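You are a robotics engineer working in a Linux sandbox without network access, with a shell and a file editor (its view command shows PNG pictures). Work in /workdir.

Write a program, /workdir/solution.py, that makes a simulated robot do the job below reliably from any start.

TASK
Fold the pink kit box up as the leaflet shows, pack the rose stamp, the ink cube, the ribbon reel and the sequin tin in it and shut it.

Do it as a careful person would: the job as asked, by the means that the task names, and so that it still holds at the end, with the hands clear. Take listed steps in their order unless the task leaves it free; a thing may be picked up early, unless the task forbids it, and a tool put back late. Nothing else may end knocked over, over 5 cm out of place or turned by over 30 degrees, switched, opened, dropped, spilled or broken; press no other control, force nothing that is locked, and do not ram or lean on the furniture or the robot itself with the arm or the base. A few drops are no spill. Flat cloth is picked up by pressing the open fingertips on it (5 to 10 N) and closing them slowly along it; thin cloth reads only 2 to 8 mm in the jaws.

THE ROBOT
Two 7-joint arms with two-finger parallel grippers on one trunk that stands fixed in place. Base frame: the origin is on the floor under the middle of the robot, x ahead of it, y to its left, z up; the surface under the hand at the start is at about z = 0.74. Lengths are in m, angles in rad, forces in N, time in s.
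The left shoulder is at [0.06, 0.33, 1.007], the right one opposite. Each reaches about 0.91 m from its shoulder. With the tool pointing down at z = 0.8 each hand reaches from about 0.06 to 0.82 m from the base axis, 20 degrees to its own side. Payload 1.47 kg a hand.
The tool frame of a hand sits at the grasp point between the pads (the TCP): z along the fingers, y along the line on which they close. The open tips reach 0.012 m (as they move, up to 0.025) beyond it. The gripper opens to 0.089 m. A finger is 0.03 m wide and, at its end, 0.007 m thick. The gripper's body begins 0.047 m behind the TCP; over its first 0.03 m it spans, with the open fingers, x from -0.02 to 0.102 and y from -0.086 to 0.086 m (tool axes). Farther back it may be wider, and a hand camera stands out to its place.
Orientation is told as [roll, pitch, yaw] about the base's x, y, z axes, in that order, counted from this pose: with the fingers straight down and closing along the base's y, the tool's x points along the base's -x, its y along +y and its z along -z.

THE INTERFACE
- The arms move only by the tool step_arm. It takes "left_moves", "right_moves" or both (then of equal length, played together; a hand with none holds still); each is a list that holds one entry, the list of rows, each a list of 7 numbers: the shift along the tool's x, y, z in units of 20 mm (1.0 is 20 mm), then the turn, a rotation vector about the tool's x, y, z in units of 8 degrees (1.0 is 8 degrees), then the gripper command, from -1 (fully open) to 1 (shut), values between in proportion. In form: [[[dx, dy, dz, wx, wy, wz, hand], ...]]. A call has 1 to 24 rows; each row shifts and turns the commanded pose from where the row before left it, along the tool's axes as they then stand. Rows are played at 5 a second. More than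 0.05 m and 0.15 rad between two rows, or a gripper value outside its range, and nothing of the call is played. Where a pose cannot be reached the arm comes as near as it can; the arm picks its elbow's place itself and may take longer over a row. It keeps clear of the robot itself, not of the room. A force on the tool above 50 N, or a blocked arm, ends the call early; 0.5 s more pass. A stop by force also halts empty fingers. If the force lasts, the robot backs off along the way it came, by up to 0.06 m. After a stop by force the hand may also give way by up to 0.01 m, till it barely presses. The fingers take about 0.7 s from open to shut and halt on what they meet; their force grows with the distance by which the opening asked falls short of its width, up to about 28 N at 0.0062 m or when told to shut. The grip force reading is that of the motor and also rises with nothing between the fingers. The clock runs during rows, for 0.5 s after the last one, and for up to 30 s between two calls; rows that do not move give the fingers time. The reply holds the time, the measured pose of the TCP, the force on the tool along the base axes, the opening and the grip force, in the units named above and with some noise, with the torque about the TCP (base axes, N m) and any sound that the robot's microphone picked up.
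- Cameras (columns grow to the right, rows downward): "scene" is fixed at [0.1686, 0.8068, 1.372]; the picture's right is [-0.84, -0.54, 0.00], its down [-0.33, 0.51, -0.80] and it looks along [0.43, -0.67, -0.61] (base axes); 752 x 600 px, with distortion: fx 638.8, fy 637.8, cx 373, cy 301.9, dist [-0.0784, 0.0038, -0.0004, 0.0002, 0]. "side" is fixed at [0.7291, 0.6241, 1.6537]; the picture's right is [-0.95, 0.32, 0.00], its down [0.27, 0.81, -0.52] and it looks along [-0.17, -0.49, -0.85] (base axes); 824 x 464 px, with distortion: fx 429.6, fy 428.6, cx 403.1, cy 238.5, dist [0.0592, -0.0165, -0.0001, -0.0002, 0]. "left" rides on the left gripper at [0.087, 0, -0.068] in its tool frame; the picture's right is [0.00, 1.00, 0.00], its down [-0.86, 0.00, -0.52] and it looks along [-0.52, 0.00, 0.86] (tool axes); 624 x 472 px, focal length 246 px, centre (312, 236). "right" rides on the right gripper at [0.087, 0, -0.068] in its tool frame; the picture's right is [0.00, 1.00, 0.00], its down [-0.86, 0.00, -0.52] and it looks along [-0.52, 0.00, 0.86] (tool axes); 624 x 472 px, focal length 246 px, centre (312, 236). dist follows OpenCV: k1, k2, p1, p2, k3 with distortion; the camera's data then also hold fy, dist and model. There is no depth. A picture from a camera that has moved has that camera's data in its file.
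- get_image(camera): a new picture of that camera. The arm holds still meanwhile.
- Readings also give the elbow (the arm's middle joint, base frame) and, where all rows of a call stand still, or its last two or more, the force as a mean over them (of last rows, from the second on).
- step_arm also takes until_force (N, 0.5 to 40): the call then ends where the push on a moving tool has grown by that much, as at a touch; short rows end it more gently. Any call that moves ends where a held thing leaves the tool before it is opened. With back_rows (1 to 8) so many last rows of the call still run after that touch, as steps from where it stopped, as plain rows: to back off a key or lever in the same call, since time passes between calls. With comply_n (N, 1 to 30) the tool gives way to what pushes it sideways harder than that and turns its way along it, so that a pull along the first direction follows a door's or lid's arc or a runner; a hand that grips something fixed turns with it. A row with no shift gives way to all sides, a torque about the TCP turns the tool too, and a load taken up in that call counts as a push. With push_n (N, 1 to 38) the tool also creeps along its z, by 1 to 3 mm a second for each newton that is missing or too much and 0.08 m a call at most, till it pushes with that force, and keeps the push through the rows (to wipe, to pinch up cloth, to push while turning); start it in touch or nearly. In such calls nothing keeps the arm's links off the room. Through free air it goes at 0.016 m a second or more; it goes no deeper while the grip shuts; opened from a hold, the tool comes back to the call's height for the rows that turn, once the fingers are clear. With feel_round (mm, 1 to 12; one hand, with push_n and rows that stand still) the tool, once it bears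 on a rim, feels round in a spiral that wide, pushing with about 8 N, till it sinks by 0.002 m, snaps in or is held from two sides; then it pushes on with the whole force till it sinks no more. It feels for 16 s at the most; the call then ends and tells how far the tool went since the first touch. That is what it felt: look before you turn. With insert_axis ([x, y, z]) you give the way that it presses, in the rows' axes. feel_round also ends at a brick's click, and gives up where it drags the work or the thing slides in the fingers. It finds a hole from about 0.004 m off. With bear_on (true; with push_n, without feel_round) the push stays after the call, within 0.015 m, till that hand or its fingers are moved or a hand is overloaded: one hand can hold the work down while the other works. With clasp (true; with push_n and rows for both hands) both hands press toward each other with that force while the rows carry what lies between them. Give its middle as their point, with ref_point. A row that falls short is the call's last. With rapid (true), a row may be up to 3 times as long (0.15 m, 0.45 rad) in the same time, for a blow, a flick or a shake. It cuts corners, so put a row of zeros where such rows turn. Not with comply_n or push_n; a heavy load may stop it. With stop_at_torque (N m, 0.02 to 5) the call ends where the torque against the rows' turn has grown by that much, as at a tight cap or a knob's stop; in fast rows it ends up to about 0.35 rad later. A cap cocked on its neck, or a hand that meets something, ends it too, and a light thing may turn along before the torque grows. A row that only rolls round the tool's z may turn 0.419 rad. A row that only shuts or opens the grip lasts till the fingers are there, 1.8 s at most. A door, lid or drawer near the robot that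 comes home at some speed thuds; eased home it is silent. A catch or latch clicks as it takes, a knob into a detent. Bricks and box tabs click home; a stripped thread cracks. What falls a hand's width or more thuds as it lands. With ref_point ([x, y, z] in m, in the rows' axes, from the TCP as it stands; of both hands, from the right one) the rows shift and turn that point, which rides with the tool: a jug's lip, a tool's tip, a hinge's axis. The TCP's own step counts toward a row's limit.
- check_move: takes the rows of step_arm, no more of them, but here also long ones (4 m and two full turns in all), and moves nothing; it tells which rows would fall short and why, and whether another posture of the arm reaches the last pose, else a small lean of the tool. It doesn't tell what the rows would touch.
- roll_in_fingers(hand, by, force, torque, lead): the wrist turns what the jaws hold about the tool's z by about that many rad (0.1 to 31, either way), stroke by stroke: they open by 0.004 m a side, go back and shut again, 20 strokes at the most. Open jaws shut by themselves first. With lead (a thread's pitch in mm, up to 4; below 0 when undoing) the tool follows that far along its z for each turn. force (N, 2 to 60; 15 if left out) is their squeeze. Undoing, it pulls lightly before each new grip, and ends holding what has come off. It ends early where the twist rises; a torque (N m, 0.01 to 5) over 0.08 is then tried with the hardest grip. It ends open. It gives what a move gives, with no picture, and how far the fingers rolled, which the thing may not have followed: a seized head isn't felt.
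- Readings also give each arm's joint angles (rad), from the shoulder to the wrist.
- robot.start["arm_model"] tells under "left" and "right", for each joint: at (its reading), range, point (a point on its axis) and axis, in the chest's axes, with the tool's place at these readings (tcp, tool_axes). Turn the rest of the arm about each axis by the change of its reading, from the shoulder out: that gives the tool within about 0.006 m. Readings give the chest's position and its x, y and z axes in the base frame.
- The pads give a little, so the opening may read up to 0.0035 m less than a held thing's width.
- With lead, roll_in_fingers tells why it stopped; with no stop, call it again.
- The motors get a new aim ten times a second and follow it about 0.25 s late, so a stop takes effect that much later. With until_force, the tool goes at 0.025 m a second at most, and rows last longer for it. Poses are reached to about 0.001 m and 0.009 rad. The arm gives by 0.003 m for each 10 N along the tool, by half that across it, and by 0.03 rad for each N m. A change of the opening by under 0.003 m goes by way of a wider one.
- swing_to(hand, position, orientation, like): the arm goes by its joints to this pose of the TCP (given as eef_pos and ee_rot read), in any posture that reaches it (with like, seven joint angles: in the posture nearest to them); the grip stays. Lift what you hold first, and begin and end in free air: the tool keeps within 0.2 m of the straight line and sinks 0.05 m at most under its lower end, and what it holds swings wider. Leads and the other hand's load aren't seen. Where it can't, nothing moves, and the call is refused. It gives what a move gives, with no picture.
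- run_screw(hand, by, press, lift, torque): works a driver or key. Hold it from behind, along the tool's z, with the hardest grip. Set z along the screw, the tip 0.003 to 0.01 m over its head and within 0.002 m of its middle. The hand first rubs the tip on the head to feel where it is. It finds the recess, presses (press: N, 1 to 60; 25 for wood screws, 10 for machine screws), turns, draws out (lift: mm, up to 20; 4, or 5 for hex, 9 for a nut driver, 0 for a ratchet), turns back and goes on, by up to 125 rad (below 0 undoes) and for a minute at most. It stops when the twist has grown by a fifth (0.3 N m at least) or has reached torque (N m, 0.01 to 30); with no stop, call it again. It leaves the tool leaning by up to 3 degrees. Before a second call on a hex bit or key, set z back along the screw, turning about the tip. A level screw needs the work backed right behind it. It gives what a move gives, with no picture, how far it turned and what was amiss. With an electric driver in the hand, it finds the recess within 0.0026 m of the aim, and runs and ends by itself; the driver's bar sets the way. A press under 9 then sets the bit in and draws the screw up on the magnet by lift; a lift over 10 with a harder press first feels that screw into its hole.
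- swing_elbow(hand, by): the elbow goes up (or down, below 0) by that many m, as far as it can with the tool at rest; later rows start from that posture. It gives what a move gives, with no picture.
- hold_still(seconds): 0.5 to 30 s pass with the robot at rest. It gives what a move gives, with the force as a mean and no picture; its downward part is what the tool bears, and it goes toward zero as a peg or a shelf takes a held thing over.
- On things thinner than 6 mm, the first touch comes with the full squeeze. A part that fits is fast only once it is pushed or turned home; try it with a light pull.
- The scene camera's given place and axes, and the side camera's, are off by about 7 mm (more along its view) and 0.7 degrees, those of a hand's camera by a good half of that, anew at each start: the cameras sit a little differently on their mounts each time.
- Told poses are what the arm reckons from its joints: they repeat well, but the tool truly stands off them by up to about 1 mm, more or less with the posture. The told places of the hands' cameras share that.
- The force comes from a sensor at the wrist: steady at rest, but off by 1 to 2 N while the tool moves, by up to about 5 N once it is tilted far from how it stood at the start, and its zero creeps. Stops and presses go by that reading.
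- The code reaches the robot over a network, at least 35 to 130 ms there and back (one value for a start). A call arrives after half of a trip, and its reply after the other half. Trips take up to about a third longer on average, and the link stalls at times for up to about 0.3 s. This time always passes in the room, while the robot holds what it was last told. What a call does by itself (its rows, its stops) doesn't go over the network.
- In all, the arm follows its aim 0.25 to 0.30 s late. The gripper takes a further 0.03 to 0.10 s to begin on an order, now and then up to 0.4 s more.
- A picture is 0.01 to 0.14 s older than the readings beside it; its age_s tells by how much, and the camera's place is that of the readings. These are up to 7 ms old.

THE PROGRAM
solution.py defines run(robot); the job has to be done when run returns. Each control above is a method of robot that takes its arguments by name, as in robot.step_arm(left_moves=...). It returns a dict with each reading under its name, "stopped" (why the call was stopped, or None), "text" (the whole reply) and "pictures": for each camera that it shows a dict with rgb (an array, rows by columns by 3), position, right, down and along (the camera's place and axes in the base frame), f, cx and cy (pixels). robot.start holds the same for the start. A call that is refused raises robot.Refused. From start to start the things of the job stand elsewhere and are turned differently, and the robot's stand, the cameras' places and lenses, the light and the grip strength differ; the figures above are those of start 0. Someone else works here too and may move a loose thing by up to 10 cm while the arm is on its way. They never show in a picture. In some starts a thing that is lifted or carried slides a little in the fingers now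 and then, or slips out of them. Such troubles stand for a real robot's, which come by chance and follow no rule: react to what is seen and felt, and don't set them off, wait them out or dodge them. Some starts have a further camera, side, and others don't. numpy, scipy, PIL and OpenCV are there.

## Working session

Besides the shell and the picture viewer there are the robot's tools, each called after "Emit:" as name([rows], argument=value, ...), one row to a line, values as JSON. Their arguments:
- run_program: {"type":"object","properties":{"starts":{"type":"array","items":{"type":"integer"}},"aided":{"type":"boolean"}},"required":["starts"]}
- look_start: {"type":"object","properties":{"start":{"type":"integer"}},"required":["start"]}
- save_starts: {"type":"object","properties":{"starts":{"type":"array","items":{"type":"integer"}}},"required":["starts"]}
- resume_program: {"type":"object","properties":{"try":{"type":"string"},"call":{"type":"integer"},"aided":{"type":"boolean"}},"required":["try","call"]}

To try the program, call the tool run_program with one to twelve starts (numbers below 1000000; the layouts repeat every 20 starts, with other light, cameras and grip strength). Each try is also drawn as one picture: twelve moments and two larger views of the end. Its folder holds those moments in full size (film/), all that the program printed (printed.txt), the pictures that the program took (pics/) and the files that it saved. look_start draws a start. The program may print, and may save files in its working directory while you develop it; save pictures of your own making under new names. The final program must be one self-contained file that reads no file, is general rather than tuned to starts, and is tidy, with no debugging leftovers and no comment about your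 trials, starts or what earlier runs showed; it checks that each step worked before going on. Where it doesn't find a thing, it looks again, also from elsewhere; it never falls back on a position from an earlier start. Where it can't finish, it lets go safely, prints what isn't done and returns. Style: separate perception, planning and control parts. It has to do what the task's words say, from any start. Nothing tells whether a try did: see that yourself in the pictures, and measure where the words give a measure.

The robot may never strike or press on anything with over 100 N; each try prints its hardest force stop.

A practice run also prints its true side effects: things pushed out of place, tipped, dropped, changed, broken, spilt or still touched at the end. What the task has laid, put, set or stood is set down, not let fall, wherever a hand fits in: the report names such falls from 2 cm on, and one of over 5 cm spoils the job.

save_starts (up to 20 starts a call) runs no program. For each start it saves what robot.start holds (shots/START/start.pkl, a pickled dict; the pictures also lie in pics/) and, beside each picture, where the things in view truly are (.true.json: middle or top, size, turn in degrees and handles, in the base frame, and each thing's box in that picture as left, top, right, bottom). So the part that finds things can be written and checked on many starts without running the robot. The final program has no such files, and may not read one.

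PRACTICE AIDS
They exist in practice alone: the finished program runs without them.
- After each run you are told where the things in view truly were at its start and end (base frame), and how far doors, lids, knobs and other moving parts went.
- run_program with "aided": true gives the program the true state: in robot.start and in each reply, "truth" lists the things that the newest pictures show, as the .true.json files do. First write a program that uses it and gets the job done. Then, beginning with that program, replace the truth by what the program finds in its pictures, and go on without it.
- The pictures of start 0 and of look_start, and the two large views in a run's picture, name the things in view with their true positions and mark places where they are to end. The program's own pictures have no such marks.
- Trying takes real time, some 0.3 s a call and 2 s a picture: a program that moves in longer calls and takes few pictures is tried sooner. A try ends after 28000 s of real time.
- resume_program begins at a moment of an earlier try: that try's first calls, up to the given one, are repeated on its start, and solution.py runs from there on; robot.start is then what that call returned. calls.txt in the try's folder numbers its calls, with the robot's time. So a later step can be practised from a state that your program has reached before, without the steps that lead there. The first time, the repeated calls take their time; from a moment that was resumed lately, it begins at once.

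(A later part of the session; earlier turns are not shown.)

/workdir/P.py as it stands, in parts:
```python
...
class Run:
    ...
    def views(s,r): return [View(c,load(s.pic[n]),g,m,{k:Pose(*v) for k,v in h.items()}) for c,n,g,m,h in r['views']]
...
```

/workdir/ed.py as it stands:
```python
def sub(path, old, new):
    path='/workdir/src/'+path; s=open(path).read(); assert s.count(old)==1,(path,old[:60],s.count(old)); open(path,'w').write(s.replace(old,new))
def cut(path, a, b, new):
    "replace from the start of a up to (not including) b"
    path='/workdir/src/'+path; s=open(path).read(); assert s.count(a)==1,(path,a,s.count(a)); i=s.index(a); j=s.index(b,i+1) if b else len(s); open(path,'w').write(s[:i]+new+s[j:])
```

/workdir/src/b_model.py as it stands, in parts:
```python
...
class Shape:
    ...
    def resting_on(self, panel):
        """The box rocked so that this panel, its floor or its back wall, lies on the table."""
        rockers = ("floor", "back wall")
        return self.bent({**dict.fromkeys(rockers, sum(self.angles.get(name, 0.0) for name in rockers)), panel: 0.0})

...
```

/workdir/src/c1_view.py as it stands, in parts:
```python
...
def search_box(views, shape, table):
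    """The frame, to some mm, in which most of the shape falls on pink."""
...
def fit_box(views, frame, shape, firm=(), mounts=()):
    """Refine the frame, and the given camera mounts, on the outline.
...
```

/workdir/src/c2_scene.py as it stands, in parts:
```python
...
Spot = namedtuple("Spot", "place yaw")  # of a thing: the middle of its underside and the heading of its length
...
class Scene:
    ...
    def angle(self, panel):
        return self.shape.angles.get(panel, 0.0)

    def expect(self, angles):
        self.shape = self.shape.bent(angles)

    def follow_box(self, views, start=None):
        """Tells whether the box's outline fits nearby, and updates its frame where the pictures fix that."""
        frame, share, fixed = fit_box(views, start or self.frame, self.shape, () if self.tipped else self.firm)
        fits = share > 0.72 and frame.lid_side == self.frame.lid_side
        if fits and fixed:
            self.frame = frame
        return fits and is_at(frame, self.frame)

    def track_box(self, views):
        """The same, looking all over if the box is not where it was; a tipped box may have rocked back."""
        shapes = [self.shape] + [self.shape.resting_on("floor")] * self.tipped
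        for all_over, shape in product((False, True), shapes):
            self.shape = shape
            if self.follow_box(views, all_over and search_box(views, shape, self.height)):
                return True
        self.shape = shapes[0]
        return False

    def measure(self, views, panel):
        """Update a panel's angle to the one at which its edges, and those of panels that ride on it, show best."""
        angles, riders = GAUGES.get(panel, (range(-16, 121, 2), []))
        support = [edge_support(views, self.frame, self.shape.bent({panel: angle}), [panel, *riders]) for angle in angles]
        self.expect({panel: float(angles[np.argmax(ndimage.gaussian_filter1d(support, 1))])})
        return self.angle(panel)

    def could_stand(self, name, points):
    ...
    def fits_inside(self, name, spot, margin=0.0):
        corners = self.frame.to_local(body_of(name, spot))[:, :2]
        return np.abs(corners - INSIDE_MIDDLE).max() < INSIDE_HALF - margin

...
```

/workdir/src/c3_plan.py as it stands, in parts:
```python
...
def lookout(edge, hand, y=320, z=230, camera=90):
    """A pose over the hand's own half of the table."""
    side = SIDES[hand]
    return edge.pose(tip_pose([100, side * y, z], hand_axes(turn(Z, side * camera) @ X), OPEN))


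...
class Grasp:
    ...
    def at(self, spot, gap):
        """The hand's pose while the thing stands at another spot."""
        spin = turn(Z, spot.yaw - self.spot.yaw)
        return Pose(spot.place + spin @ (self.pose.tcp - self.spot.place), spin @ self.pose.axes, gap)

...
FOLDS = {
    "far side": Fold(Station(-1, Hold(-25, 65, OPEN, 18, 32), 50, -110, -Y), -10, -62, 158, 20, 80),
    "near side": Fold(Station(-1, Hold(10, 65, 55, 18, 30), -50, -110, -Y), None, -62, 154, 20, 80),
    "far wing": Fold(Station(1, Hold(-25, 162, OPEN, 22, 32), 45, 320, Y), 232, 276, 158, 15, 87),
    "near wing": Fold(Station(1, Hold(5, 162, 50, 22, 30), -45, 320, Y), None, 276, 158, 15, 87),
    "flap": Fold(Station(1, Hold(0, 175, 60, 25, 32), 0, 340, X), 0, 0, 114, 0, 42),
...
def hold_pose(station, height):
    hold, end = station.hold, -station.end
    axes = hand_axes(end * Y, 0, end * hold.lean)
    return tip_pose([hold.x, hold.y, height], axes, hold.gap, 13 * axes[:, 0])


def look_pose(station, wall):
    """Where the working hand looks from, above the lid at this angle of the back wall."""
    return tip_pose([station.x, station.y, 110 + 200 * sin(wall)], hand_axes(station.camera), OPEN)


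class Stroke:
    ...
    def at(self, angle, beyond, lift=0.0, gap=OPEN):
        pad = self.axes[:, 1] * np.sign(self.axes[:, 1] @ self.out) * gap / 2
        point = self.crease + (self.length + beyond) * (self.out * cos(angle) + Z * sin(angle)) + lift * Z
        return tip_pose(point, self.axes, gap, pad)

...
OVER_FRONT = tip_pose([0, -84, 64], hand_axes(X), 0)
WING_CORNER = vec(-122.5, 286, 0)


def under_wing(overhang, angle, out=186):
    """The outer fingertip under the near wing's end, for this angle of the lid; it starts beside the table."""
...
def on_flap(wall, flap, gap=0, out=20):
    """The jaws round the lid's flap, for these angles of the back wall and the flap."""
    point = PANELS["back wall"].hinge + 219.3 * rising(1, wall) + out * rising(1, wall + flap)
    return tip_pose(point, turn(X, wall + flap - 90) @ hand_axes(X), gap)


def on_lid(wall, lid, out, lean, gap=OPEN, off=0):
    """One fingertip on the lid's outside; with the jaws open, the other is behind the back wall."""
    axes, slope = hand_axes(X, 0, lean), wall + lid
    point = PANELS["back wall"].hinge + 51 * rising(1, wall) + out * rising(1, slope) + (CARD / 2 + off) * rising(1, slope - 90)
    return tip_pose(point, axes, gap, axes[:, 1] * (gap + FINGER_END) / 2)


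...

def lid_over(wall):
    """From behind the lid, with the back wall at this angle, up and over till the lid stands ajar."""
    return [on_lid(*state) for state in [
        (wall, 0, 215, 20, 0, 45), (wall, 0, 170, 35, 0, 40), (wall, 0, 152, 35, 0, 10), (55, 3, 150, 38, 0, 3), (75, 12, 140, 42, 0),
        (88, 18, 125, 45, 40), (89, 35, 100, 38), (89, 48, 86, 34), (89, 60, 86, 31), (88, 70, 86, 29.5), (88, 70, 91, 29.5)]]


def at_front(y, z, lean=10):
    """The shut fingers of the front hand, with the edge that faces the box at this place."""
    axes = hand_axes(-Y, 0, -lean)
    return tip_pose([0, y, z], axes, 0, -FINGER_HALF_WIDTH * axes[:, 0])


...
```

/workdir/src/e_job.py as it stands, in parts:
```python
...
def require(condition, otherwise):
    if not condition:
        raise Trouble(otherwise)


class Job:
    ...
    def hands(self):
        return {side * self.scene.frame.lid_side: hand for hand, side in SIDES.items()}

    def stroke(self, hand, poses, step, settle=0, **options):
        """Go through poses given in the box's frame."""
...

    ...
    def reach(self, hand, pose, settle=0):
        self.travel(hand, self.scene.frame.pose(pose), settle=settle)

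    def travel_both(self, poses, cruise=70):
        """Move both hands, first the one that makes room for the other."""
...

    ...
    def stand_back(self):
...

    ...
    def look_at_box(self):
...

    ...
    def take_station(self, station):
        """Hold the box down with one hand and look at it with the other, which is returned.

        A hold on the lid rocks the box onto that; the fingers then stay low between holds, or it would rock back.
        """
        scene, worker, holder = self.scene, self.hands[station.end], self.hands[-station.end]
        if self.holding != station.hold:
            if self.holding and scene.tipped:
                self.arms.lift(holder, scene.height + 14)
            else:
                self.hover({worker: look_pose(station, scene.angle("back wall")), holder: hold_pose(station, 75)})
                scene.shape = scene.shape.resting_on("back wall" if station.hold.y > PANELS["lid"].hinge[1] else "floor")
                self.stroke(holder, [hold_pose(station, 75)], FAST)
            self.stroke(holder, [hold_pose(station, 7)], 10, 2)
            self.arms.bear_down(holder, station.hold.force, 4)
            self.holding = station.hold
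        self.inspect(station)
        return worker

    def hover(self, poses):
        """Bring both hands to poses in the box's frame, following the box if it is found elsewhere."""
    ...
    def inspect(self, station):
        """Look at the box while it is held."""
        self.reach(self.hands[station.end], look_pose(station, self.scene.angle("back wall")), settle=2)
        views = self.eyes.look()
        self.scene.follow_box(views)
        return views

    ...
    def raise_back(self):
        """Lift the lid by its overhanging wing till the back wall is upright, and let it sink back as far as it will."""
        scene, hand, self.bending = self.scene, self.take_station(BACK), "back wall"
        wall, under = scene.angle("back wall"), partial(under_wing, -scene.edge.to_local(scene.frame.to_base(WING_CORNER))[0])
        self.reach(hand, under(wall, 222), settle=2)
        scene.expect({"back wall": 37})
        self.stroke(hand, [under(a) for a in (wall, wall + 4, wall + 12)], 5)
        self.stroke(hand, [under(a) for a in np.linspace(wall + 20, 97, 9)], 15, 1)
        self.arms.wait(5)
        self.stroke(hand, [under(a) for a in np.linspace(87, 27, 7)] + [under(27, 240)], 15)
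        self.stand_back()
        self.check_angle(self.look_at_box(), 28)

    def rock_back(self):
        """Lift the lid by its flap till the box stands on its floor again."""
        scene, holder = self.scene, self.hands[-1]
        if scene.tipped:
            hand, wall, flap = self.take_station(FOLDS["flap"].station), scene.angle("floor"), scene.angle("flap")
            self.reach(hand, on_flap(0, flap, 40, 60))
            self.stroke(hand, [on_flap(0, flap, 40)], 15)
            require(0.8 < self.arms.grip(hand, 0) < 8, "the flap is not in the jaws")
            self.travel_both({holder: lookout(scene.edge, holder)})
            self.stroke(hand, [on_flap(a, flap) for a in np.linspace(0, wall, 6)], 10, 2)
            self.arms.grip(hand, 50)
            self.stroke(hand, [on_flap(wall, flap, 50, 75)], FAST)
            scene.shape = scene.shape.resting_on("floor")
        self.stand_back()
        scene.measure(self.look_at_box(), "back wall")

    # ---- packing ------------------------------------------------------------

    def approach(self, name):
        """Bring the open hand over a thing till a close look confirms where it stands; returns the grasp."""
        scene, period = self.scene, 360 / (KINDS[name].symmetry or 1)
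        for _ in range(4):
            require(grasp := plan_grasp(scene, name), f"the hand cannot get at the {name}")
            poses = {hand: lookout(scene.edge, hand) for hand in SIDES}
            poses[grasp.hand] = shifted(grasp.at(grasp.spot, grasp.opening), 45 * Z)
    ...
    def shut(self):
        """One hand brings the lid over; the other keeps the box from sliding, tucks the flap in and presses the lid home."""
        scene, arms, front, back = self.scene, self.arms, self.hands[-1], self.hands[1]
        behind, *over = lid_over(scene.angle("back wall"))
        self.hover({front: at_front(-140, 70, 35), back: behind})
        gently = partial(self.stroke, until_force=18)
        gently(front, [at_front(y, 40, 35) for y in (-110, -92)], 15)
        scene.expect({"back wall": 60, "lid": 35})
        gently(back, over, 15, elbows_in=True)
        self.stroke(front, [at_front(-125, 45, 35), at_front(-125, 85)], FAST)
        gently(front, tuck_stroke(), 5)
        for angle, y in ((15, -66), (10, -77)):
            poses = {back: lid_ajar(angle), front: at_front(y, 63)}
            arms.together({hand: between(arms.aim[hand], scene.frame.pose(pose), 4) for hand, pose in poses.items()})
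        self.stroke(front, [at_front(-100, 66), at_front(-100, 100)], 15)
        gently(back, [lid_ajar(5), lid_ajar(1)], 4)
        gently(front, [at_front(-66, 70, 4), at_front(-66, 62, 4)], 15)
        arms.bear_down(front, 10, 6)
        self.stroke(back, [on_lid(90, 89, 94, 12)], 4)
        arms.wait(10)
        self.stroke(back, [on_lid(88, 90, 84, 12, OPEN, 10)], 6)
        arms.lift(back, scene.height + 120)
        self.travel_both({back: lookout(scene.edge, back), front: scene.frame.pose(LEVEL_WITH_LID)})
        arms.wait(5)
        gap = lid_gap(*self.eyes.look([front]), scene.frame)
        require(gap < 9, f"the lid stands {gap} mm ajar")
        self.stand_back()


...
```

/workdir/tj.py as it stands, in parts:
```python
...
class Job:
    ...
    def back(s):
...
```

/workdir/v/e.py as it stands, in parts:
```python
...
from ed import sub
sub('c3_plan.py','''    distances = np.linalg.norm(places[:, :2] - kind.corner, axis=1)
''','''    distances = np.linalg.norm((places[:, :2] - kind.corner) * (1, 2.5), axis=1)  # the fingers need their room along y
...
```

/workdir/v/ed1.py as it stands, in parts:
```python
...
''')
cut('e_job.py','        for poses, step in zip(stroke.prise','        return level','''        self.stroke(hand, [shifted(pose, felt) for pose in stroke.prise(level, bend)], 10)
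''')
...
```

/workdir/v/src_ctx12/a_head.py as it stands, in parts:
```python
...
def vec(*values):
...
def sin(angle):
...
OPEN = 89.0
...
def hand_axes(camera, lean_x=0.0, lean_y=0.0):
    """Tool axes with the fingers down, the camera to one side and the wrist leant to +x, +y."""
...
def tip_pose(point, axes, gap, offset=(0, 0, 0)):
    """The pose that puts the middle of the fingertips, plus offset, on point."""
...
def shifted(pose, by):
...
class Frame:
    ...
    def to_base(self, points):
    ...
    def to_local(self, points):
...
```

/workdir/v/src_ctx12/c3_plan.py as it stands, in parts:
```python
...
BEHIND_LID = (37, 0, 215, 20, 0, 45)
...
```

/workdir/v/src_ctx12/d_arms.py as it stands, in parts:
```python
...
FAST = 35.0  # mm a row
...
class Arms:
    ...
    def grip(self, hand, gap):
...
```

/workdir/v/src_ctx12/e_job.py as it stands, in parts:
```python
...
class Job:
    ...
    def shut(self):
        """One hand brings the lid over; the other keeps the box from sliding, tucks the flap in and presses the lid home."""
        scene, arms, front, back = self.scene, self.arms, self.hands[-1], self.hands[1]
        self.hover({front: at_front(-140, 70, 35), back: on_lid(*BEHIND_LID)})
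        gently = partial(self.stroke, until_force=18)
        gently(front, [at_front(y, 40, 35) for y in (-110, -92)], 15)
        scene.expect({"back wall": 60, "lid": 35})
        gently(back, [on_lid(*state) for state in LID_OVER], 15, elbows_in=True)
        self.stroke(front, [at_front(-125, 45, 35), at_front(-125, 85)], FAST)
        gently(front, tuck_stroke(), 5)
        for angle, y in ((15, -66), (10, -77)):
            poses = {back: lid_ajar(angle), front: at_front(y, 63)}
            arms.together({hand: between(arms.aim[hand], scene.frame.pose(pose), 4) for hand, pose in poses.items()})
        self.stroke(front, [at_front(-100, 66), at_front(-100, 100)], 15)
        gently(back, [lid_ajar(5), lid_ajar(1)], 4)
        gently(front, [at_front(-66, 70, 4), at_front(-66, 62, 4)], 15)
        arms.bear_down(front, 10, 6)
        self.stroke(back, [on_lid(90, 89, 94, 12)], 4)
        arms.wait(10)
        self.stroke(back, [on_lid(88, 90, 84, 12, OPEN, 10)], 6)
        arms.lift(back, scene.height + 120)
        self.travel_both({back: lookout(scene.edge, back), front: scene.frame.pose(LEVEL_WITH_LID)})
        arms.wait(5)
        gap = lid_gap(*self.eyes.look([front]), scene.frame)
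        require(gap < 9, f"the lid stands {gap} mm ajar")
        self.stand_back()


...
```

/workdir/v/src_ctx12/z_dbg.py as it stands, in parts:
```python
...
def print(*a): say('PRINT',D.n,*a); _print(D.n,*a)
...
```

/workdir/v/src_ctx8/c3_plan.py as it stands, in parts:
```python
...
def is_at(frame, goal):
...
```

Emit:
resume_program(try="071_start102", call=265, aided=true)

```text
start 102: the program ran to its end; ended at 942 s after 230 calls; force stops 0; side effects: none; picture: runs/078_start102/film.png
truly, at the start (base frame, m): pink kit box middle [0.489, -0.114, 0.741], turned -11.0 degrees; rose stamp middle [0.367, -0.418, 0.751], turned -129.0 degrees; pink kit box inside top [0.489, -0.113, 0.743], turned -11.0 degrees; ink cube middle [0.622, 0.267, 0.75], turned -94.0 degrees; ribbon reel middle [0.7, -0.311, 0.75], turned 133.0 degrees; sequin tin middle [0.45, 0.303, 0.751], turned 160.0 degrees; pink kit box left lid wing middle [0.433, 0.128, 0.741], turned to 0.0 degrees (shut 90.0, open 0.0); pink kit box left back ear middle [0.402, 0.018, 0.741], turned to 0.0 degrees (shut 90.0, open 0.0); pink kit box left front ear middle [0.36, -0.207, 0.741], turned to -0.0 degrees (shut 90.0, open 0.0); pink kit box front wall middle [0.468, -0.227, 0.741], turned to -0.0 degrees (shut 90.0, open 0.0); pink kit box wall top middle [0.462, -0.256, 0.741], turned to -0.0 degrees (shut 90.0, open 0.0); pink kit box inner wall middle [0.457, -0.284, 0.741], turned to -0.0 degrees (shut 90.0, open 0.0); pink kit box lid middle [0.53, 0.106, 0.741], turned to 0.0 degrees (shut 90.0, open 0.0); pink kit box left side middle [0.381, -0.094, 0.741], turned to 0.0 degrees (shut 90.0, open 0.0); pink kit box back wall middle [0.51, -0.002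, 0.741], turned to -0.0 degrees (shut 90.0, open 0.0); pink kit box lid flap middle [0.55, 0.209, 0.741], turned to 0.0 degrees (shut 90.0, open 0.0)
truly, at the end (base frame, m): pink kit box middle [0.378, -0.065, 0.741], turned 0.0 degrees; rose stamp middle [0.41, -0.094, 0.754], turned 180.0 degrees; pink kit box inside top [0.378, -0.063, 0.743], turned 0.0 degrees; ink cube middle [0.329, -0.025, 0.753], turned 0.0 degrees; ribbon reel middle [0.339, -0.085, 0.753], turned 133.0 degrees; sequin tin middle [0.413, -0.034, 0.754], turned 160.0 degrees; pink kit box wall top middle [0.377, -0.151, 0.793], turned to 87.8 degrees (shut 90.0, open 0.0); pink kit box inner wall middle [0.377, -0.147, 0.768], turned to 91.4 degrees (shut 90.0, open 0.0); pink kit box right front ear middle [0.432, -0.151, 0.767], turned to 89.6 degrees (shut 90.0, open 0.0); pink kit box right side middle [0.462, -0.065, 0.767], turned to 89.1 degrees (shut 90.0, open 0.0); pink kit box front wall middle [0.377, -0.155, 0.767], turned to 89.4 degrees (shut 90.0, open 0.0); pink kit box left front ear middle [0.322, -0.151, 0.767], turned to 89.6 degrees (shut 90.0, open 0.0); pink kit box lid flap middle [0.378, 0.196, 0.897], turned to 54.8 degrees (shut 90.0, open 0.0); pink kit box left side middle [0.293, -0.065, 0.767], turned to 89.1 degrees (shut 90.0, open 0.0); pink kit box right back ear middle [0.434, 0.023, 0.767], turned to 84.9 degrees (shut 90.0, open 0.0); pink kit box left back ear middle [0.322, 0.023, 0.767], turned to 84.9 degrees (shut 90.0, open 0.0)
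truly, parts that move: pink kit box left lid wing turns from 90 (shut) to 0 (open) degrees: 0 at the start, -0.3 to 156.5 on the way, 93.7 at the end; pink kit box left back ear turns from 90 (shut) to 0 (open) degrees: 0 at the start, 0 to 89.6 on the way, 84.9 at the end; pink kit box left front ear turns from 90 (shut) to 0 (open) degrees: -0 at the start, -0 to 89.6 on the way, 89.6 at the end; pink kit box front wall turns from 90 (shut) to 0 (open) degrees: -0 at the start, -0 to 89.4 on the way, 89.4 at the end; pink kit box wall top turns from 90 (shut) to 0 (open) degrees: -0 at the start, -0 to 87.9 on the way, 87.8 at the end; pink kit box inner wall turns from 90 (shut) to 0 (open) degrees: -0 at the start, -0 to 91.4 on the way, 91.4 at the end; pink kit box lid turns from 90 (shut) to 0 (open) degrees: 0 at the start, -1 to 12.5 on the way, -0.6 at the end; pink kit box left side turns from 90 (shut) to 0 (open) degrees: 0 at the start, 0 to 89.3 on the way, 89.1 at the end
494 Could not see all four things in the box: stopped in row 6 (right hand): the force on the tool changed by as much as was asked; the commanded pose now lies on the row's line, as far along as the tool got
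495 GAVE UP see all four things in the box
```

```bash
cd /workdir && ./lg 078 10 15; ./lg 078 18
```

```text
STEP 10 raise the back wall call 265 t 0
  [266] stopped in row 8 (left hand): the held thing left the tool; the commanded pose is now the measured one
F274 q0.99 err -0.8,0.4,0.3 
F281 q0.99 err -2.1,0.3,0.0 
 284 raise_back l -112.5,254.8,51.7 g45.3/1 F-1.1,1.0,-0.9 b394,-81,1 LID=8
 285 raise_back l -113.2,243.0,85.8 g45.3/1 F-1.6,0.5,-1.3  LID=12
 286 raise_back l -112.8,48.8,197.4 g45.3/0 F-1.0,0.3,-0.7  BW=89 LID=10 LBE=90
 288 raise_back l -112.9,59.6,197.7 g45.3/1 F-0.4,-0.4,-0.4  LID=7
 289 raise_back l -112.4,286.0,121.9 g44.7/0 F-0.6,-0.5,-0.9  BW=38 LBE=85
  [290] stopped in row 3 (right hand): the held thing left the tool; the commanded pose is now the measured one
F299 q1.00 err -1.0,2.1,0.4 
MEASURE 299 back wall 39.0 true 37.3
STEP 11 fold the lid's far wing in call 299 t 538
F306 q0.68* err -2.2,3.7,-0.8 
F306 q0.39 err -2.8,92.3,0.2 
F313 q1.00 err -1.1,2.3,0.4 
F328 q0.97 err -0.9,-12.1,0.3 
 330 touch l 86.5,232.4,3.1 g88.8/0 F-0.5,0.0,1.4  
 331 get_under l 78.0,232.1,3.1 g89.0/0 F8.7,-0.8,-0.3  
 332 get_under l 65.6,233.9,30.4 g89.0/0 F10.6,1.9,2.8 b394,-67,2 tilt31 RW=41
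 333 get_under l 84.5,276.2,3.4 g88.8/0 F0.1,-0.2,0.4  RW=17
 334 get_under l 66.0,276.1,19.4 g88.8/0 F4.3,-1.1,-1.3  RW=41
 335 fold l 27.3,275.5,16.2 g45.6/1 F0.7,-0.5,4.7 b395,-67,2 tilt31 RW=155
 337 fold l 45.7,276.9,54.6 g45.3/0 F-0.1,-0.3,-0.1  RW=94
F340 q0.99 err -0.8,-12.1,-0.1 
MEASURE 340 far wing 92.0 true 93.8
STEP 12 fold the lid's near wing in call 340 t 625
F348 q1.00 err -0.7,-12.0,-0.2 
 350 fold l -70.6,277.8,14.4 g89.0/1 F-9.2,-0.7,-1.8 b395,-66,1 tilt31 LW=25
 351 fold l -26.2,276.1,15.3 g44.7/1 F-0.7,-0.3,4.8 b395,-67,1 tilt31 LW=156
 353 fold l -46.8,275.9,54.9 g44.4/0 F-0.1,-0.5,0.0  LW=94
F356 q1.00 err -0.7,-12.0,-0.2 
MEASURE 356 near wing 94.0 true 93.7
STEP 13 fold the lid's flap in call 356 t 668
F365 q0.98 err -1.4,-11.3,-0.5 
 367 touch l -1.4,314.7,3.2 g88.8/0 F-0.2,-0.4,-0.1  
 368 get_under l 0.8,305.7,2.8 g89.0/0 F-0.0,7.9,2.4  
 369 get_under l 0.2,293.3,29.7 g89.0/0 F-1.8,14.5,7.9 b396,-63,1 tilt30 FL=40
 370 get_under l 0.6,313.5,4.1 g88.8/0 F-0.0,-0.3,0.0  FL=16
 371 get_under l 0.2,295.0,19.1 g88.8/0 F-0.3,3.5,-1.1  FL=38
 372 fold l 0.0,272.7,33.0 g45.6/1 F0.1,2.3,1.2  FL=110
 373 fold l 0.7,298.4,48.9 g78.3/0 F-0.3,-0.5,-0.2  FL=55
F376 q0.32* err -1.6,-11.2,-0.1 
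MEASURE 376 flap 58.0 true 54.6
STEP 14 rock the box back onto its floor call 376 t 704
F379 q0.32* err -1.1,-11.2,-0.1 
 381 rock_back l 0.5,319.3,18.7 g40.5/0 F-0.4,-0.3,-0.4  
 382 grip l 0.5,317.3,19.1 g3.3/19 F-0.1,-3.8,0.7  FL=57
  [383] stopped in row 8 (right hand): the held thing left the tool; the commanded pose is now the measured one
 389 SWING right -23.9,-330.0,1292.1 off -0.1,0.0,-0.4
 390 rock_back l 1.7,257.3,160.6 g2.7/20 F0.2,-0.2,0.3 b396,-73,1 BW=40
 391 grip l 1.6,257.1,162.4 g50.1/0 F0.1,-0.5,0.1  FL=55
 392 rock_back l 1.4,250.0,214.8 g50.1/0 F0.1,-0.3,-0.1  
F397 q1.00 err -1.1,2.7,-0.1 
MEASURE 397 back wall 39.0 true 38.9
STEP 15 pack the rose stamp call 397 t 743
STEP 18 pack the sequin tin call 460 t 875
SPOT 468 sequin tin 448.5,343.0 err -1.5,-2.0 0
 469 move_thing l 70.3,404.8,38.6 g63.3/0 F-0.1,-0.4,0.1  
 470 move_thing l 70.4,405.3,10.1 g63.3/0 F-0.2,-0.4,-0.2  
 471 grip l 70.4,405.1,6.5 g40.5/23 F-0.2,-0.5,0.0  
 472 carry l 176.6,305.1,26.3 g40.5/23 F0.1,-0.1,-0.2  
 473 carry l 36.0,32.6,72.9 g40.5/22 F-0.3,-0.6,-0.2  
F475 q0.99 err -0.6,-0.6,-0.2 
 476 carry l 35.9,32.3,25.8 g40.5/23 F-0.3,-0.5,-0.2  
 477 touch l 36.1,32.4,18.0 g40.5/23 F-0.2,-0.3,0.0  
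 478 touch l 36.0,32.2,9.3 g40.5/23 F-0.3,-0.4,0.2  
 479 grip l 36.0,32.2,10.3 g48.9/0 F-0.3,-0.2,-0.2  
SPOT 481 sequin tin 412.5,-34.2 err -0.5,-0.2 0
STEP 19 see all four things in the box call 481 t 914
SPOT 488 rose stamp 409.0,-94.8 err -1.0,-0.8 -2
SPOT 492 rose stamp 408.5,-95.3 err -1.5,-1.3 1
 493 move_thing r 32.6,-28.8,42.6 g66.3/0 F-0.2,0.1,-0.4  
 494 move_thing r 32.4,-28.7,17.3 g66.3/1 F-0.0,0.1,1.2 b378,-65,0 
PRINT 494 Could not see all four things in the box: stopped in row 6 (right hand): the force on the tool changed by as much as was asked; th
PRINT 495 GAVE UP see all four things in the box
```

```bash
cd /workdir && sed -n '/^STEP 15/,/^STEP 18/p' runs/078_start102/log.txt | cut -c1-140
```

```text
STEP 15 pack the rose stamp call 397 t 743
 398 travel_both/travel r -5.8,-262.4,208.3 g85.5/0 F0.5,-0.0,-0.1  
 399 travel_both/travel r -16.9,-299.9,142.0 g75.3/0 F-0.1,0.3,0.2  
 400 travel_both/travel r -26.7,-333.0,83.0 g66.0/0 F-0.2,0.3,0.2  
 401 travel_both/travel r -31.7,-350.0,54.2 g66.0/0 F0.1,0.3,-0.2  
 402 travel_both/travel l 10.4,390.5,230.0 g88.5/0 F-0.0,-0.3,0.0  
SPOT 403 rose stamp 368.0,-419.0 err 1.0,-1.0 1
 404 pack/move_thing r -31.8,-347.6,37.7 g66.0/0 F0.0,0.5,-0.1  
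 405 pack/move_thing r -32.3,-347.1,9.3 g66.0/0 F-0.3,0.4,-0.2  
 406 move_thing/grip r -32.1,-347.1,5.4 g44.1/23 F-0.2,0.3,0.1  
 407 move_thing/carry r -19.7,-288.3,24.7 g44.1/22 F-0.2,0.1,-0.9  
 408 move_thing/carry r 32.3,-25.2,26.6 g44.1/24 F-0.2,-0.1,-0.5  
FIT 410 395.6,-74.3,0.8 q0.98 err -0.4,-1.3,-0.2 
 411 move_thing/carry r 32.6,-24.9,25.8 g44.1/23 F-0.2,0.3,-0.9  
 412 set_down/touch r 32.5,-25.1,18.0 g44.1/23 F0.1,0.2,-0.7  
 413 set_down/touch r 33.0,-25.2,8.5 g44.1/23 F-0.3,0.1,0.5  
 414 set_down/grip r 32.9,-25.2,9.6 g51.9/0 F-0.2,0.5,0.0  
 415 move_thing/lift r 33.0,-25.1,84.8 g51.9/0 F-0.1,0.0,-0.2  
SPOT 416 rose stamp 428.0,-100.8 err -1.0,-1.8 2
STEP 16 pack the ink cube call 416 t 778
 417 travel_both/travel r 28.4,-52.8,102.5 g60.3/0 F0.0,0.1,0.1  
 418 travel_both/travel r 14.0,-144.5,162.8 g83.7/0 F0.3,0.7,0.5  
 419 travel_both/travel r 2.2,-218.4,211.7 g88.8/0 F0.1,0.2,0.0  
 420 travel_both/travel r -2.6,-245.0,230.1 g88.8/0 F-0.5,0.7,-0.1  
 421 travel_both/travel l 186.1,349.9,96.6 g55.5/0 F-0.1,-0.7,-0.3  
 422 travel_both/travel l 233.8,340.2,59.8 g55.5/0 F-0.3,-0.4,-0.5  
SPOT 423 ink cube 622.0,264.0 err 0.0,-3.0 -1
 424 pack/move_thing l 233.2,335.9,42.3 g55.5/0 F-0.5,-0.3,-0.2  
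 425 pack/move_thing l 233.0,336.2,14.3 g55.5/0 F-0.1,-0.4,-0.7  
 426 move_thing/grip l 232.8,335.0,12.2 g33.9/23 F-0.3,-0.6,-0.4  
 427 move_thing/carry l 150.8,216.4,25.6 g33.9/22 F-0.3,-0.5,-0.6  
 428 move_thing/carry l 136.7,35.2,66.4 g33.9/21 F0.2,-0.6,0.1  
 429 move_thing/carry l -36.7,36.0,32.9 g33.9/21 F0.3,-0.6,-0.4 b378,-65,0 
FIT 431 377.7,-62.9,-0.3 q0.96 err -0.3,2.1,-0.3 
 432 move_thing/carry l -36.5,36.2,33.2 g33.9/21 F0.0,-0.8,-0.3  
 433 set_down/touch l -35.8,36.1,29.9 g33.9/21 F-0.1,-0.3,-0.4 b377,-65,0 
 434 set_down/grip l -36.5,35.9,30.5 g41.7/0 F-0.1,-0.5,-0.2  
 435 move_thing/lift l -37.7,35.4,84.8 g41.7/0 F0.2,-0.5,-0.3  
SPOT 436 ink cube 330.3,-26.7 err 1.3,0.3 -1
STEP 17 pack the ribbon reel call 436 t 823
 437 travel_both/travel l -31.1,96.1,109.8 g52.5/0 F0.1,-0.5,0.0  LFE=90
 438 travel_both/travel l -20.6,177.2,163.1 g68.7/0 F0.1,-0.5,-0.2  
 439 travel_both/travel l -6.5,247.6,198.7 g82.8/0 F0.0,-0.5,0.0  
 440 travel_both/travel l 7.8,324.7,206.2 g86.7/0 F-0.1,-0.5,-0.1  
 441 travel_both/travel l 17.6,382.1,230.4 g86.7/0 F-0.2,-0.5,-0.1  
 442 travel_both/travel r 73.0,-254.1,199.6 g82.8/0 F-0.0,0.3,-0.3  
 443 travel_both/travel r 78.6,-254.7,196.3 g81.9/0 F0.4,0.0,-0.1  
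 444 travel_both/travel r 172.1,-250.8,142.0 g72.3/0 F0.3,0.2,-0.1  
 445 travel_both/travel r 289.3,-246.1,75.6 g72.3/0 F-0.3,0.3,0.2  
 446 travel_both/travel r 324.7,-245.2,55.2 g72.3/0 F-0.0,0.2,-0.2  
SPOT 447 ribbon reel 699.5,-310.5 err -0.5,0.5 0
 448 pack/move_thing r 323.7,-244.9,38.3 g72.3/0 F-0.2,0.2,-0.2  
 449 pack/move_thing r 323.5,-245.1,10.2 g72.3/0 F-0.0,0.5,-0.1  
 450 move_thing/grip r 323.7,-244.9,5.6 g49.5/23 F-0.0,0.5,-0.4  
 451 move_thing/carry r 149.6,-209.0,26.0 g49.5/23 F-0.4,0.3,-0.8  
 452 move_thing/carry r -38.7,-22.3,26.8 g49.5/23 F-0.0,0.2,-0.1  
FIT 454 376.7,-66.5,0.1 q0.88* err -0.3,-1.5,0.1 
 455 move_thing/carry r -38.6,-22.3,26.8 g49.5/22 F-0.3,0.1,0.0  
 456 set_down/touch r -38.3,-22.0,17.0 g49.5/23 F-0.1,0.1,-0.4  
 457 set_down/touch r -38.3,-22.0,8.6 g49.5/23 F0.1,0.7,0.2  
 458 set_down/grip r -38.3,-22.0,9.9 g57.3/0 F-0.1,0.4,-0.1  
 459 move_thing/lift r -39.0,-21.7,85.5 g57.6/0 F-0.3,0.2,-0.3  
SPOT 460 ribbon reel 338.5,-84.7 err -0.5,0.3 0
STEP 18 pack the sequin tin call 460 t 875
```

```bash
cd /workdir && ./py v/seq.py 078 420 437; grep -E "^(42[6-9]|43[0-4]) " runs/078_start102/elbow.txt | cut -c1-110; sed -n '/^STEP 15/,/^STEP 16/p' runs/071_start102/log.txt | cut -c1-140 | tail -14; grep -E "^4(2[89]|3[0-4]) " runs/078_start102/calls.txt | cut -c1-300
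```

```text
...
423@791.7 474_left.png [635. 385. 845.]......
430@815.5 481_left.png [241. -41. 821.]
431@815.7 482_right.png [ 396. -406. 1050.]....
436@822.9 487_left.png [223. -27. 872.].
426 step_arm l 624.6,274.3,774.6 yaw -95 el 276.0,336.0,1211.9 q -0.0,0.6,-0.0,1.8,0.6,0.9,1.0 r 396.4,-319.3,
427 step_arm l 544.3,154.6,788.0 yaw -95 el 224.2,300.9,1254.0 q 0.1,0.4,0.1,2.1,0.7,0.7,1.2 r 396.4,-319.3,98
428 step_arm l 532.7,-36.8,831.1 yaw 143 el 243.9,231.0,1219.0 q 0.4,0.6,0.3,1.6,-0.1,1.0,0.1 r 396.4,-319.3,9
429 step_arm l 348.1,-39.0,795.4 yaw 1 el 151.9,250.9,1279.0 q 0.5,0.3,0.5,2.4,-1.1,0.5,-1.2 r 396.4,-319.3,98
432 step_arm l 331.1,-26.4,795.7 yaw -0 el 137.9,259.0,1285.0 q 0.5,0.2,0.5,2.4,-1.1,0.5,-1.2 r 396.4,-319.3,9
433 step_arm l 331.8,-26.5,792.4 yaw -0 el 141.0,258.1,1283.9 q 0.5,0.2,0.5,2.4,-1.1,0.5,-1.2 r 396.4,-319.3,9
434 step_arm l 331.4,-26.7,792.3 yaw -0 el 141.0,258.1,1283.9 q 0.5,0.2,0.5,2.4,-1.1,0.5,-1.2 r 396.4,-319.3,9
 404 pack/move_thing l 231.3,346.3,40.1 g55.5/0 F-0.3,-0.6,-0.3  
 405 pack/move_thing l 230.9,346.1,12.8 g55.5/0 F-0.3,-0.5,-0.4  
 406 move_thing/grip l 230.7,345.0,10.5 g33.9/23 F-0.5,-0.6,-0.2  
 407 move_thing/carry l 147.3,221.2,22.1 g33.9/22 F-0.4,-0.4,-0.5  
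 408 move_thing/carry l 129.8,36.1,62.8 g33.9/23 F-0.1,-0.2,0.0  
 409 move_thing/carry l -41.5,36.3,30.6 g33.9/22 F0.1,-0.3,-0.2  
FIT 411 394.1,-79.6,0.4 q0.95 err 0.1,2.4,-0.6 
 412 move_thing/carry l -41.7,36.3,30.7 g33.9/23 F-0.1,-0.6,-0.2  
 413 set_down/touch l -41.6,36.6,22.3 g33.9/23 F0.2,-0.6,-0.1  
 414 set_down/touch l -41.6,36.2,13.5 g33.9/24 F-0.0,-0.3,0.6  
 415 set_down/grip l -42.0,36.2,14.1 g42.3/0 F0.2,-0.5,-0.1  
 416 move_thing/lift l -42.2,36.7,84.7 g42.3/0 F0.1,-0.6,-0.4  
SPOT 417 ink cube 348.8,-43.4 err -0.2,0.6 -0
STEP 16 pack the ribbon reel call 417 t 782
428 809.9 s step_arm
429 815.4 s step_arm
430 815.5 s get_image
431 815.7 s get_image
432 818.7 s step_arm
433 820.0 s step_arm
434 821.5 s step_arm
```

```bash
cd /workdir && cat > v/a.py <<'E'
import cv2,numpy as np,glob
d='runs/078_start102/'
a=[cv2.imread(d+'pics/'+n) for n in ('481_left.png','482_right.png','487_left.png')]
print(sorted(glob.glob(d+'film/*')))
cv2.imwrite('v/a.png',np.hstack(a))
E
./py v/a.py
```

```text
['runs/078_start102/film/00_467s.png', 'runs/078_start102/film/01_491s.png', 'runs/078_start102/film/02_546s.png', 'runs/078_start102/film/03_575s.png', 'runs/078_start102/film/04_605s.png', 'runs/078_start102/film/05_638s.png', 'runs/078_start102/film/06_710s.png', 'runs/078_start102/film/07_749s.png', 'runs/078_start102/film/08_790s.png', 'runs/078_start102/film/09_834s.png', 'runs/078_start102/film/10_928s.png', 'runs/078_start102/film/11_942s.png']
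```

View /workdir/v/a.png

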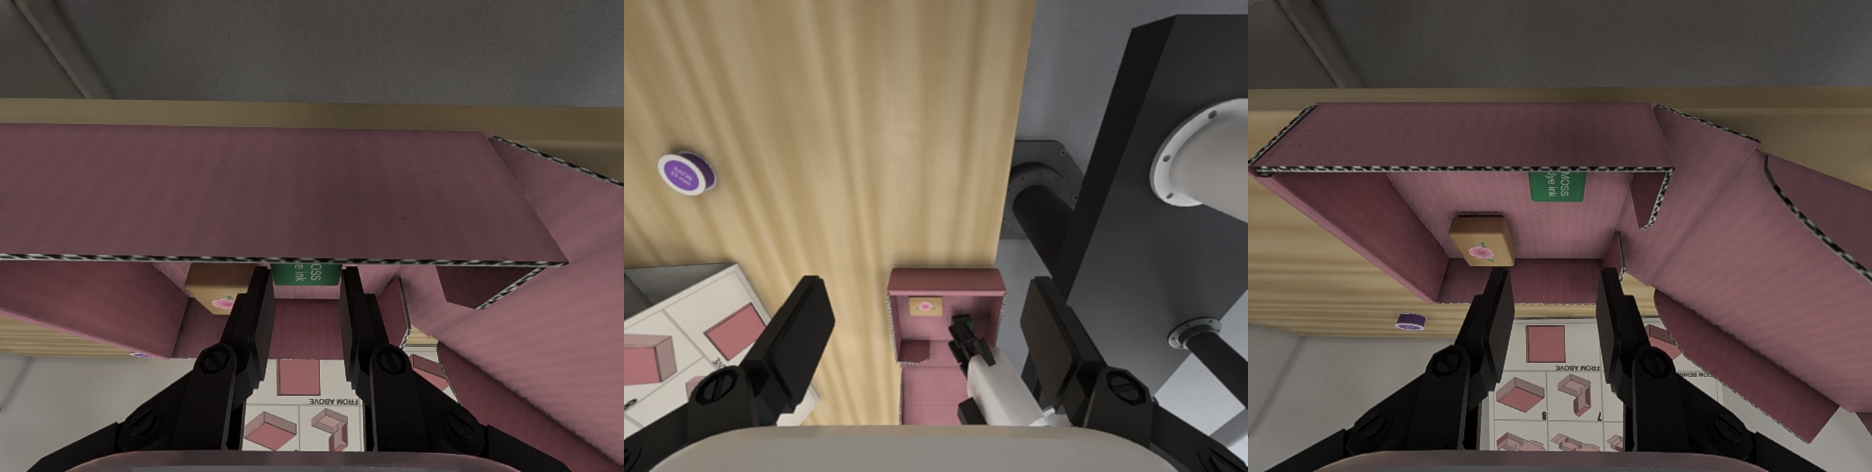

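```bash
cd /workdir && sed -n '/^STEP 11/,/^STEP 15/p' runs/078_start102/log.txt | grep -E "take_station|FIT|lift|\[|b39" | cut -c1-130; grep -h -A22 "^STEP 12" runs/071*/log.txt | grep -E "FL=4[01]|FL=3[0-9]" | grep -E "F[^,]*,1[0-9]" | cut -c1-120
```

```text
FIT 306 391.8,-77.3,0.2 q0.68* err -2.2,3.7,-0.8 
FIT 306 391.2,11.3,1.2 q0.39 err -2.8,92.3,0.2 
FIT 313 392.9,-78.7,1.4 q1.00 err -1.1,2.3,0.4 
 320 fold/take_station r -27.1,172.7,78.5 g88.8/0 F0.0,0.2,-0.3  
 321 fold/take_station r -27.6,172.7,10.3 g88.8/0 F-0.1,0.3,-0.1 b394,-68,1 tilt30 BW=31
 322 take_station/bear_down r -27.6,173.5,8.3 g89.0/1 F0.9,4.9,20.3 b394,-68,1 tilt31 
 323 take_station/bear_down r -27.5,173.7,8.0 g89.0/1 F-4.3,-5.4,34.3  
 324 take_station/bear_down r -28.3,173.5,7.9 g89.0/1 F0.8,4.0,30.8  
 325 take_station/bear_down r -28.3,173.6,7.7 g89.0/1 F-1.5,-2.6,32.4  
FIT 328 393.1,-80.1,1.3 q0.97 err -0.9,-12.1,0.3 
 332 fold/get_under l 65.6,233.9,30.4 g89.0/0 F10.6,1.9,2.8 b394,-67,2 tilt31 RW=41
 335 fold l 27.3,275.5,16.2 g45.6/1 F0.7,-0.5,4.7 b395,-67,2 tilt31 RW=155
FIT 340 394.2,-79.1,1.9 q0.99 err -0.8,-12.1,-0.1 
 341 take_station/lift r -26.5,173.9,8.5 g88.8/0 F-0.7,0.5,1.3  
 342 fold/take_station r 4.9,173.4,11.0 g49.5/0 F-0.0,-0.1,-0.2 b396,-67,2 tilt30 
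 343 take_station/bear_down r 4.3,174.5,8.2 g51.9/4 F1.0,3.7,17.6 b396,-67,2 tilt31 
 344 take_station/bear_down r 4.7,174.6,7.8 g54.0/10 F-4.3,-3.5,30.6  
 345 take_station/bear_down r 4.0,174.4,7.8 g53.1/8 F-0.3,0.8,28.1  
FIT 348 395.3,-79.0,1.8 q1.00 err -0.7,-12.0,-0.2 
 350 fold l -70.6,277.8,14.4 g89.0/1 F-9.2,-0.7,-1.8 b395,-66,1 tilt31 LW=25
 351 fold l -26.2,276.1,15.3 g44.7/1 F-0.7,-0.3,4.8 b395,-67,1 tilt31 LW=156
FIT 356 394.3,-79.0,0.8 q1.00 err -0.7,-12.0,-0.2 
 357 take_station/lift r 1.5,174.6,8.5 g50.7/2 F-2.5,-0.6,7.8 b396,-66,1 tilt30 
 358 fold/take_station r -0.2,185.4,9.2 g60.0/1 F0.1,-1.2,1.3 b395,-62,1 tilt30 
 359 take_station/bear_down r -0.5,186.1,8.7 g63.3/7 F-0.9,0.7,23.7  
 360 take_station/bear_down r -0.6,186.2,8.5 g65.1/13 F-3.1,-3.6,31.9  
 361 take_station/bear_down r -1.4,186.3,8.4 g64.8/12 F-0.3,-0.8,30.8  
FIT 365 393.6,-73.3,0.5 q0.98 err -1.4,-11.3,-0.5 
 369 fold/get_under l 0.2,293.3,29.7 g89.0/0 F-1.8,14.5,7.9 b396,-63,1 tilt30 FL=40
FIT 376 394.4,-74.2,0.9 q0.32* err -1.6,-11.2,-0.1 
FIT 379 394.9,-74.2,0.9 q0.32* err -1.1,-11.2,-0.1 
 383 release/lift r 0.6,183.1,37.9 g62.7/0 F0.7,-1.5,3.1 b395,-62,1 tilt30 
  [383] stopped in row 8 (right hand): the held thing left the tool; the commanded pose is now the measured one
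 384 release/lift r -1.1,180.0,98.4 g59.7/0 F0.0,0.1,-0.9  
 390 rock_back l 1.7,257.3,160.6 g2.7/20 F0.2,-0.2,0.3 b396,-73,1 BW=40
FIT 397 394.9,-70.3,0.9 q1.00 err -1.1,2.7,-0.1 
 334 fold/get_under l 0.1,293.0,28.7 g89.0/1 F-1.5,14.7,7.4 b394,-82,1 FL=38
 381 fold/get_under l 0.6,293.6,30.5 g89.0/1 F-1.8,11.3,5.3 b502,-7,-1 FL=41
 506 fold/get_under l 0.6,292.0,30.4 g89.0/0 F-2.0,14.9,7.7 b395,-12,0 FL=40
 475 fold/get_under l 1.0,292.7,31.0 g89.0/0 F-2.3,11.7,6.6 b492,-14,-1 FL=41
 468 fold/get_under l 0.5,293.6,29.9 g89.0/0 F-2.7,14.5,7.6 b445,-11,-1 FL=40
 346 fold/get_under r 1.1,294.1,29.8 g89.0/0 F-3.3,14.1,7.5 b446,12,180 FL=40
 381 fold/get_under l 1.1,295.6,30.3 g89.0/1 F-1.3,11.7,5.4  FL=41
```

```bash
cd /workdir && cat > v/e13.py <<'E'
from ed import *
cut('c2_scene.py','        if fits and fixed:','    def measure(','''        if fits and fixed:
            self.move_box(frame)
        return fits and is_at(frame, self.frame)

    def move_box(self, frame):
        """What is in the box goes along with it."""
        for name, spot in self.things.items():
            if self.fits_inside(name, spot):
                self.things[name] = Spot(frame.to_base(self.frame.to_local(spot.place)), spot.yaw + frame.yaw - self.frame.yaw)
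        self.frame = frame

    def track_box(self, views):
        """Follow the box, looking all over if it is not where it was; a tipped box may have rocked back."""
        expected = self.shape
        for all_over, shape in product((False, True), [expected.resting_on("floor")] * self.tipped + [expected]):
            self.shape = shape
            if self.follow_box(views, all_over and search_box(views, shape, self.height)):
                return True
        return False

''')
cut('c3_plan.py','def lid_over(','def at_front(','''BEHIND_LID = (LID_RESTS, 0, 215, 20, 0, 45)
LID_OVER = [(LID_RESTS, 0, 170, 35, 0, 40), (LID_RESTS, 0, 152, 35, 0, 10), (55, 3, 150, 38, 0, 3), (75, 12, 140, 42, 0),
            (88, 18, 125, 45, 40), (89, 35, 100, 38), (89, 48, 86, 34), (89, 60, 86, 31), (88, 70, 86, 29.5), (88, 70, 91, 29.5)]


''')
sub('c3_plan.py','WING_CORNER = vec(-122.5, 286, 0)\n','\nWING_CORNER = vec(-122.5, 286, 0)\nLID_RESTS = 37.0  # the angle to which the back wall sinks from upright\n')
sub('c3_plan.py','''def look_pose(station, wall):
    """Where the working hand looks from, above the lid at this angle of the back wall."""
    return tip_pose([station.x, station.y, 110 + 200 * sin(wall)], hand_axes(station.camera), OPEN)''','''def look_pose(station):
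    return tip_pose([station.x, station.y, 110], hand_axes(station.camera), OPEN)


def above_lid(scene, pose):
    """The pose, raised as the lid is."""
    return shifted(pose, 200 * sin(scene.angle("back wall")) * Z)''')
sub('e_job.py','''        behind, *over = lid_over(scene.angle("back wall"))
        self.hover({front: at_front(-140, 70, 35), back: behind})''','''        self.hover({front: at_front(-140, 70, 35), back: on_lid(*BEHIND_LID)})''')
sub('e_job.py','gently(back, over, 15','gently(back, [on_lid(*state) for state in LID_OVER], 15')
sub('e_job.py','look_pose(station, self.scene.angle("back wall")), settle=2)','above_lid(self.scene, look_pose(station)), settle=2)')
sub('e_job.py','{worker: look_pose(station, scene.angle("back wall")), holder: hold_pose(station, 75)}','{worker: above_lid(scene, look_pose(station)), holder: above_lid(scene, hold_pose(station, 75))}')
sub('e_job.py','scene.height + 14)','scene.height + 30)')
sub('e_job.py','scene.expect({"back wall": 37})','scene.expect({"back wall": LID_RESTS})')
cut('e_job.py','    def rock_back(self):','    # ---- packing','''    def rock_back(self):
        """Lift the lid by its flap till the box stands on its floor again."""
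        scene, holder = self.scene, self.hands[-1]
        if scene.tipped:
            hand, flap = self.take_station(FOLDS["flap"].station), scene.angle("flap")
            self.reach(hand, on_flap(0, flap, 40, 60))
            self.stroke(hand, [on_flap(0, flap, 40)], 15)
            require(0.8 < self.arms.grip(hand, 0) < 8, "the flap is not in the jaws")
            self.travel_both({holder: lookout(scene.edge, holder)})
            self.stroke(hand, [on_flap(a, flap) for a in np.linspace(0, LID_RESTS, 6)], 10, 2)
            self.arms.grip(hand, 50)
            self.stroke(hand, [on_flap(LID_RESTS, flap, 50, 75)], FAST)
        self.stand_back()
        self.look_at_box()
        require(not scene.tipped, "it still lies on its lid")

''')
E
./py v/e13.py; cat > v/a.py <<'E'
from P import *
for run,n in (('077',310),('077',351),('078',397),('078',299)):
    R=Run(run); r=R.at(n,'track'); V=R.views(r)
    for p in ('floor','back wall'):
        S=R.scene(r); S.shape=S.shape.resting_on(p)
        o=[]
        for st in (S.frame,search_box(V,S.shape,S.height)):
            f,q,fx=fit_box(V,st,S.shape,() if S.tipped else S.firm); o.append(f"{q:.2f} {fx} {(f.origin-S.frame.origin).round()}")
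        print(run,n,p,o)
E
./py v/a.py;  ./py mk.py from=071_start102:10,071_start200:10,071_start217:10 tries=3
```

```text
077 310 floor ['0.08 False [-2. -4.  0.]', '0.24 False [ -8. 156.   0.]']
077 310 back wall ['0.98 True [-1. -2.  0.]', '0.98 True [-1. -2.  0.]']
077 351 floor ['1.00 True [-0.  1.  0.]', '1.00 True [-0.  1.  0.]']
077 351 back wall ['0.38 False [-12. -10.   0.]', '0.57 True [ 14. 261.   0.]']
078 397 floor ['1.00 True [1. 3. 0.]', '1.00 True [1. 3. 0.]']
078 397 back wall ['0.00 False [0. 0. 0.]', '0.28 False [-16. 171.   0.]']
078 299 floor ['1.00 True [1. 1. 0.]', '1.00 True [1. 1. 0.]']
078 299 back wall ['0.00 False [0. 0. 0.]', '0.16 False [-31. -63.   0.]']
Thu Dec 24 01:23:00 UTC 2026
071_start102 resume at call 265
071_start200 resume at call 307
071_start217 resume at call 269
1873 lines
```

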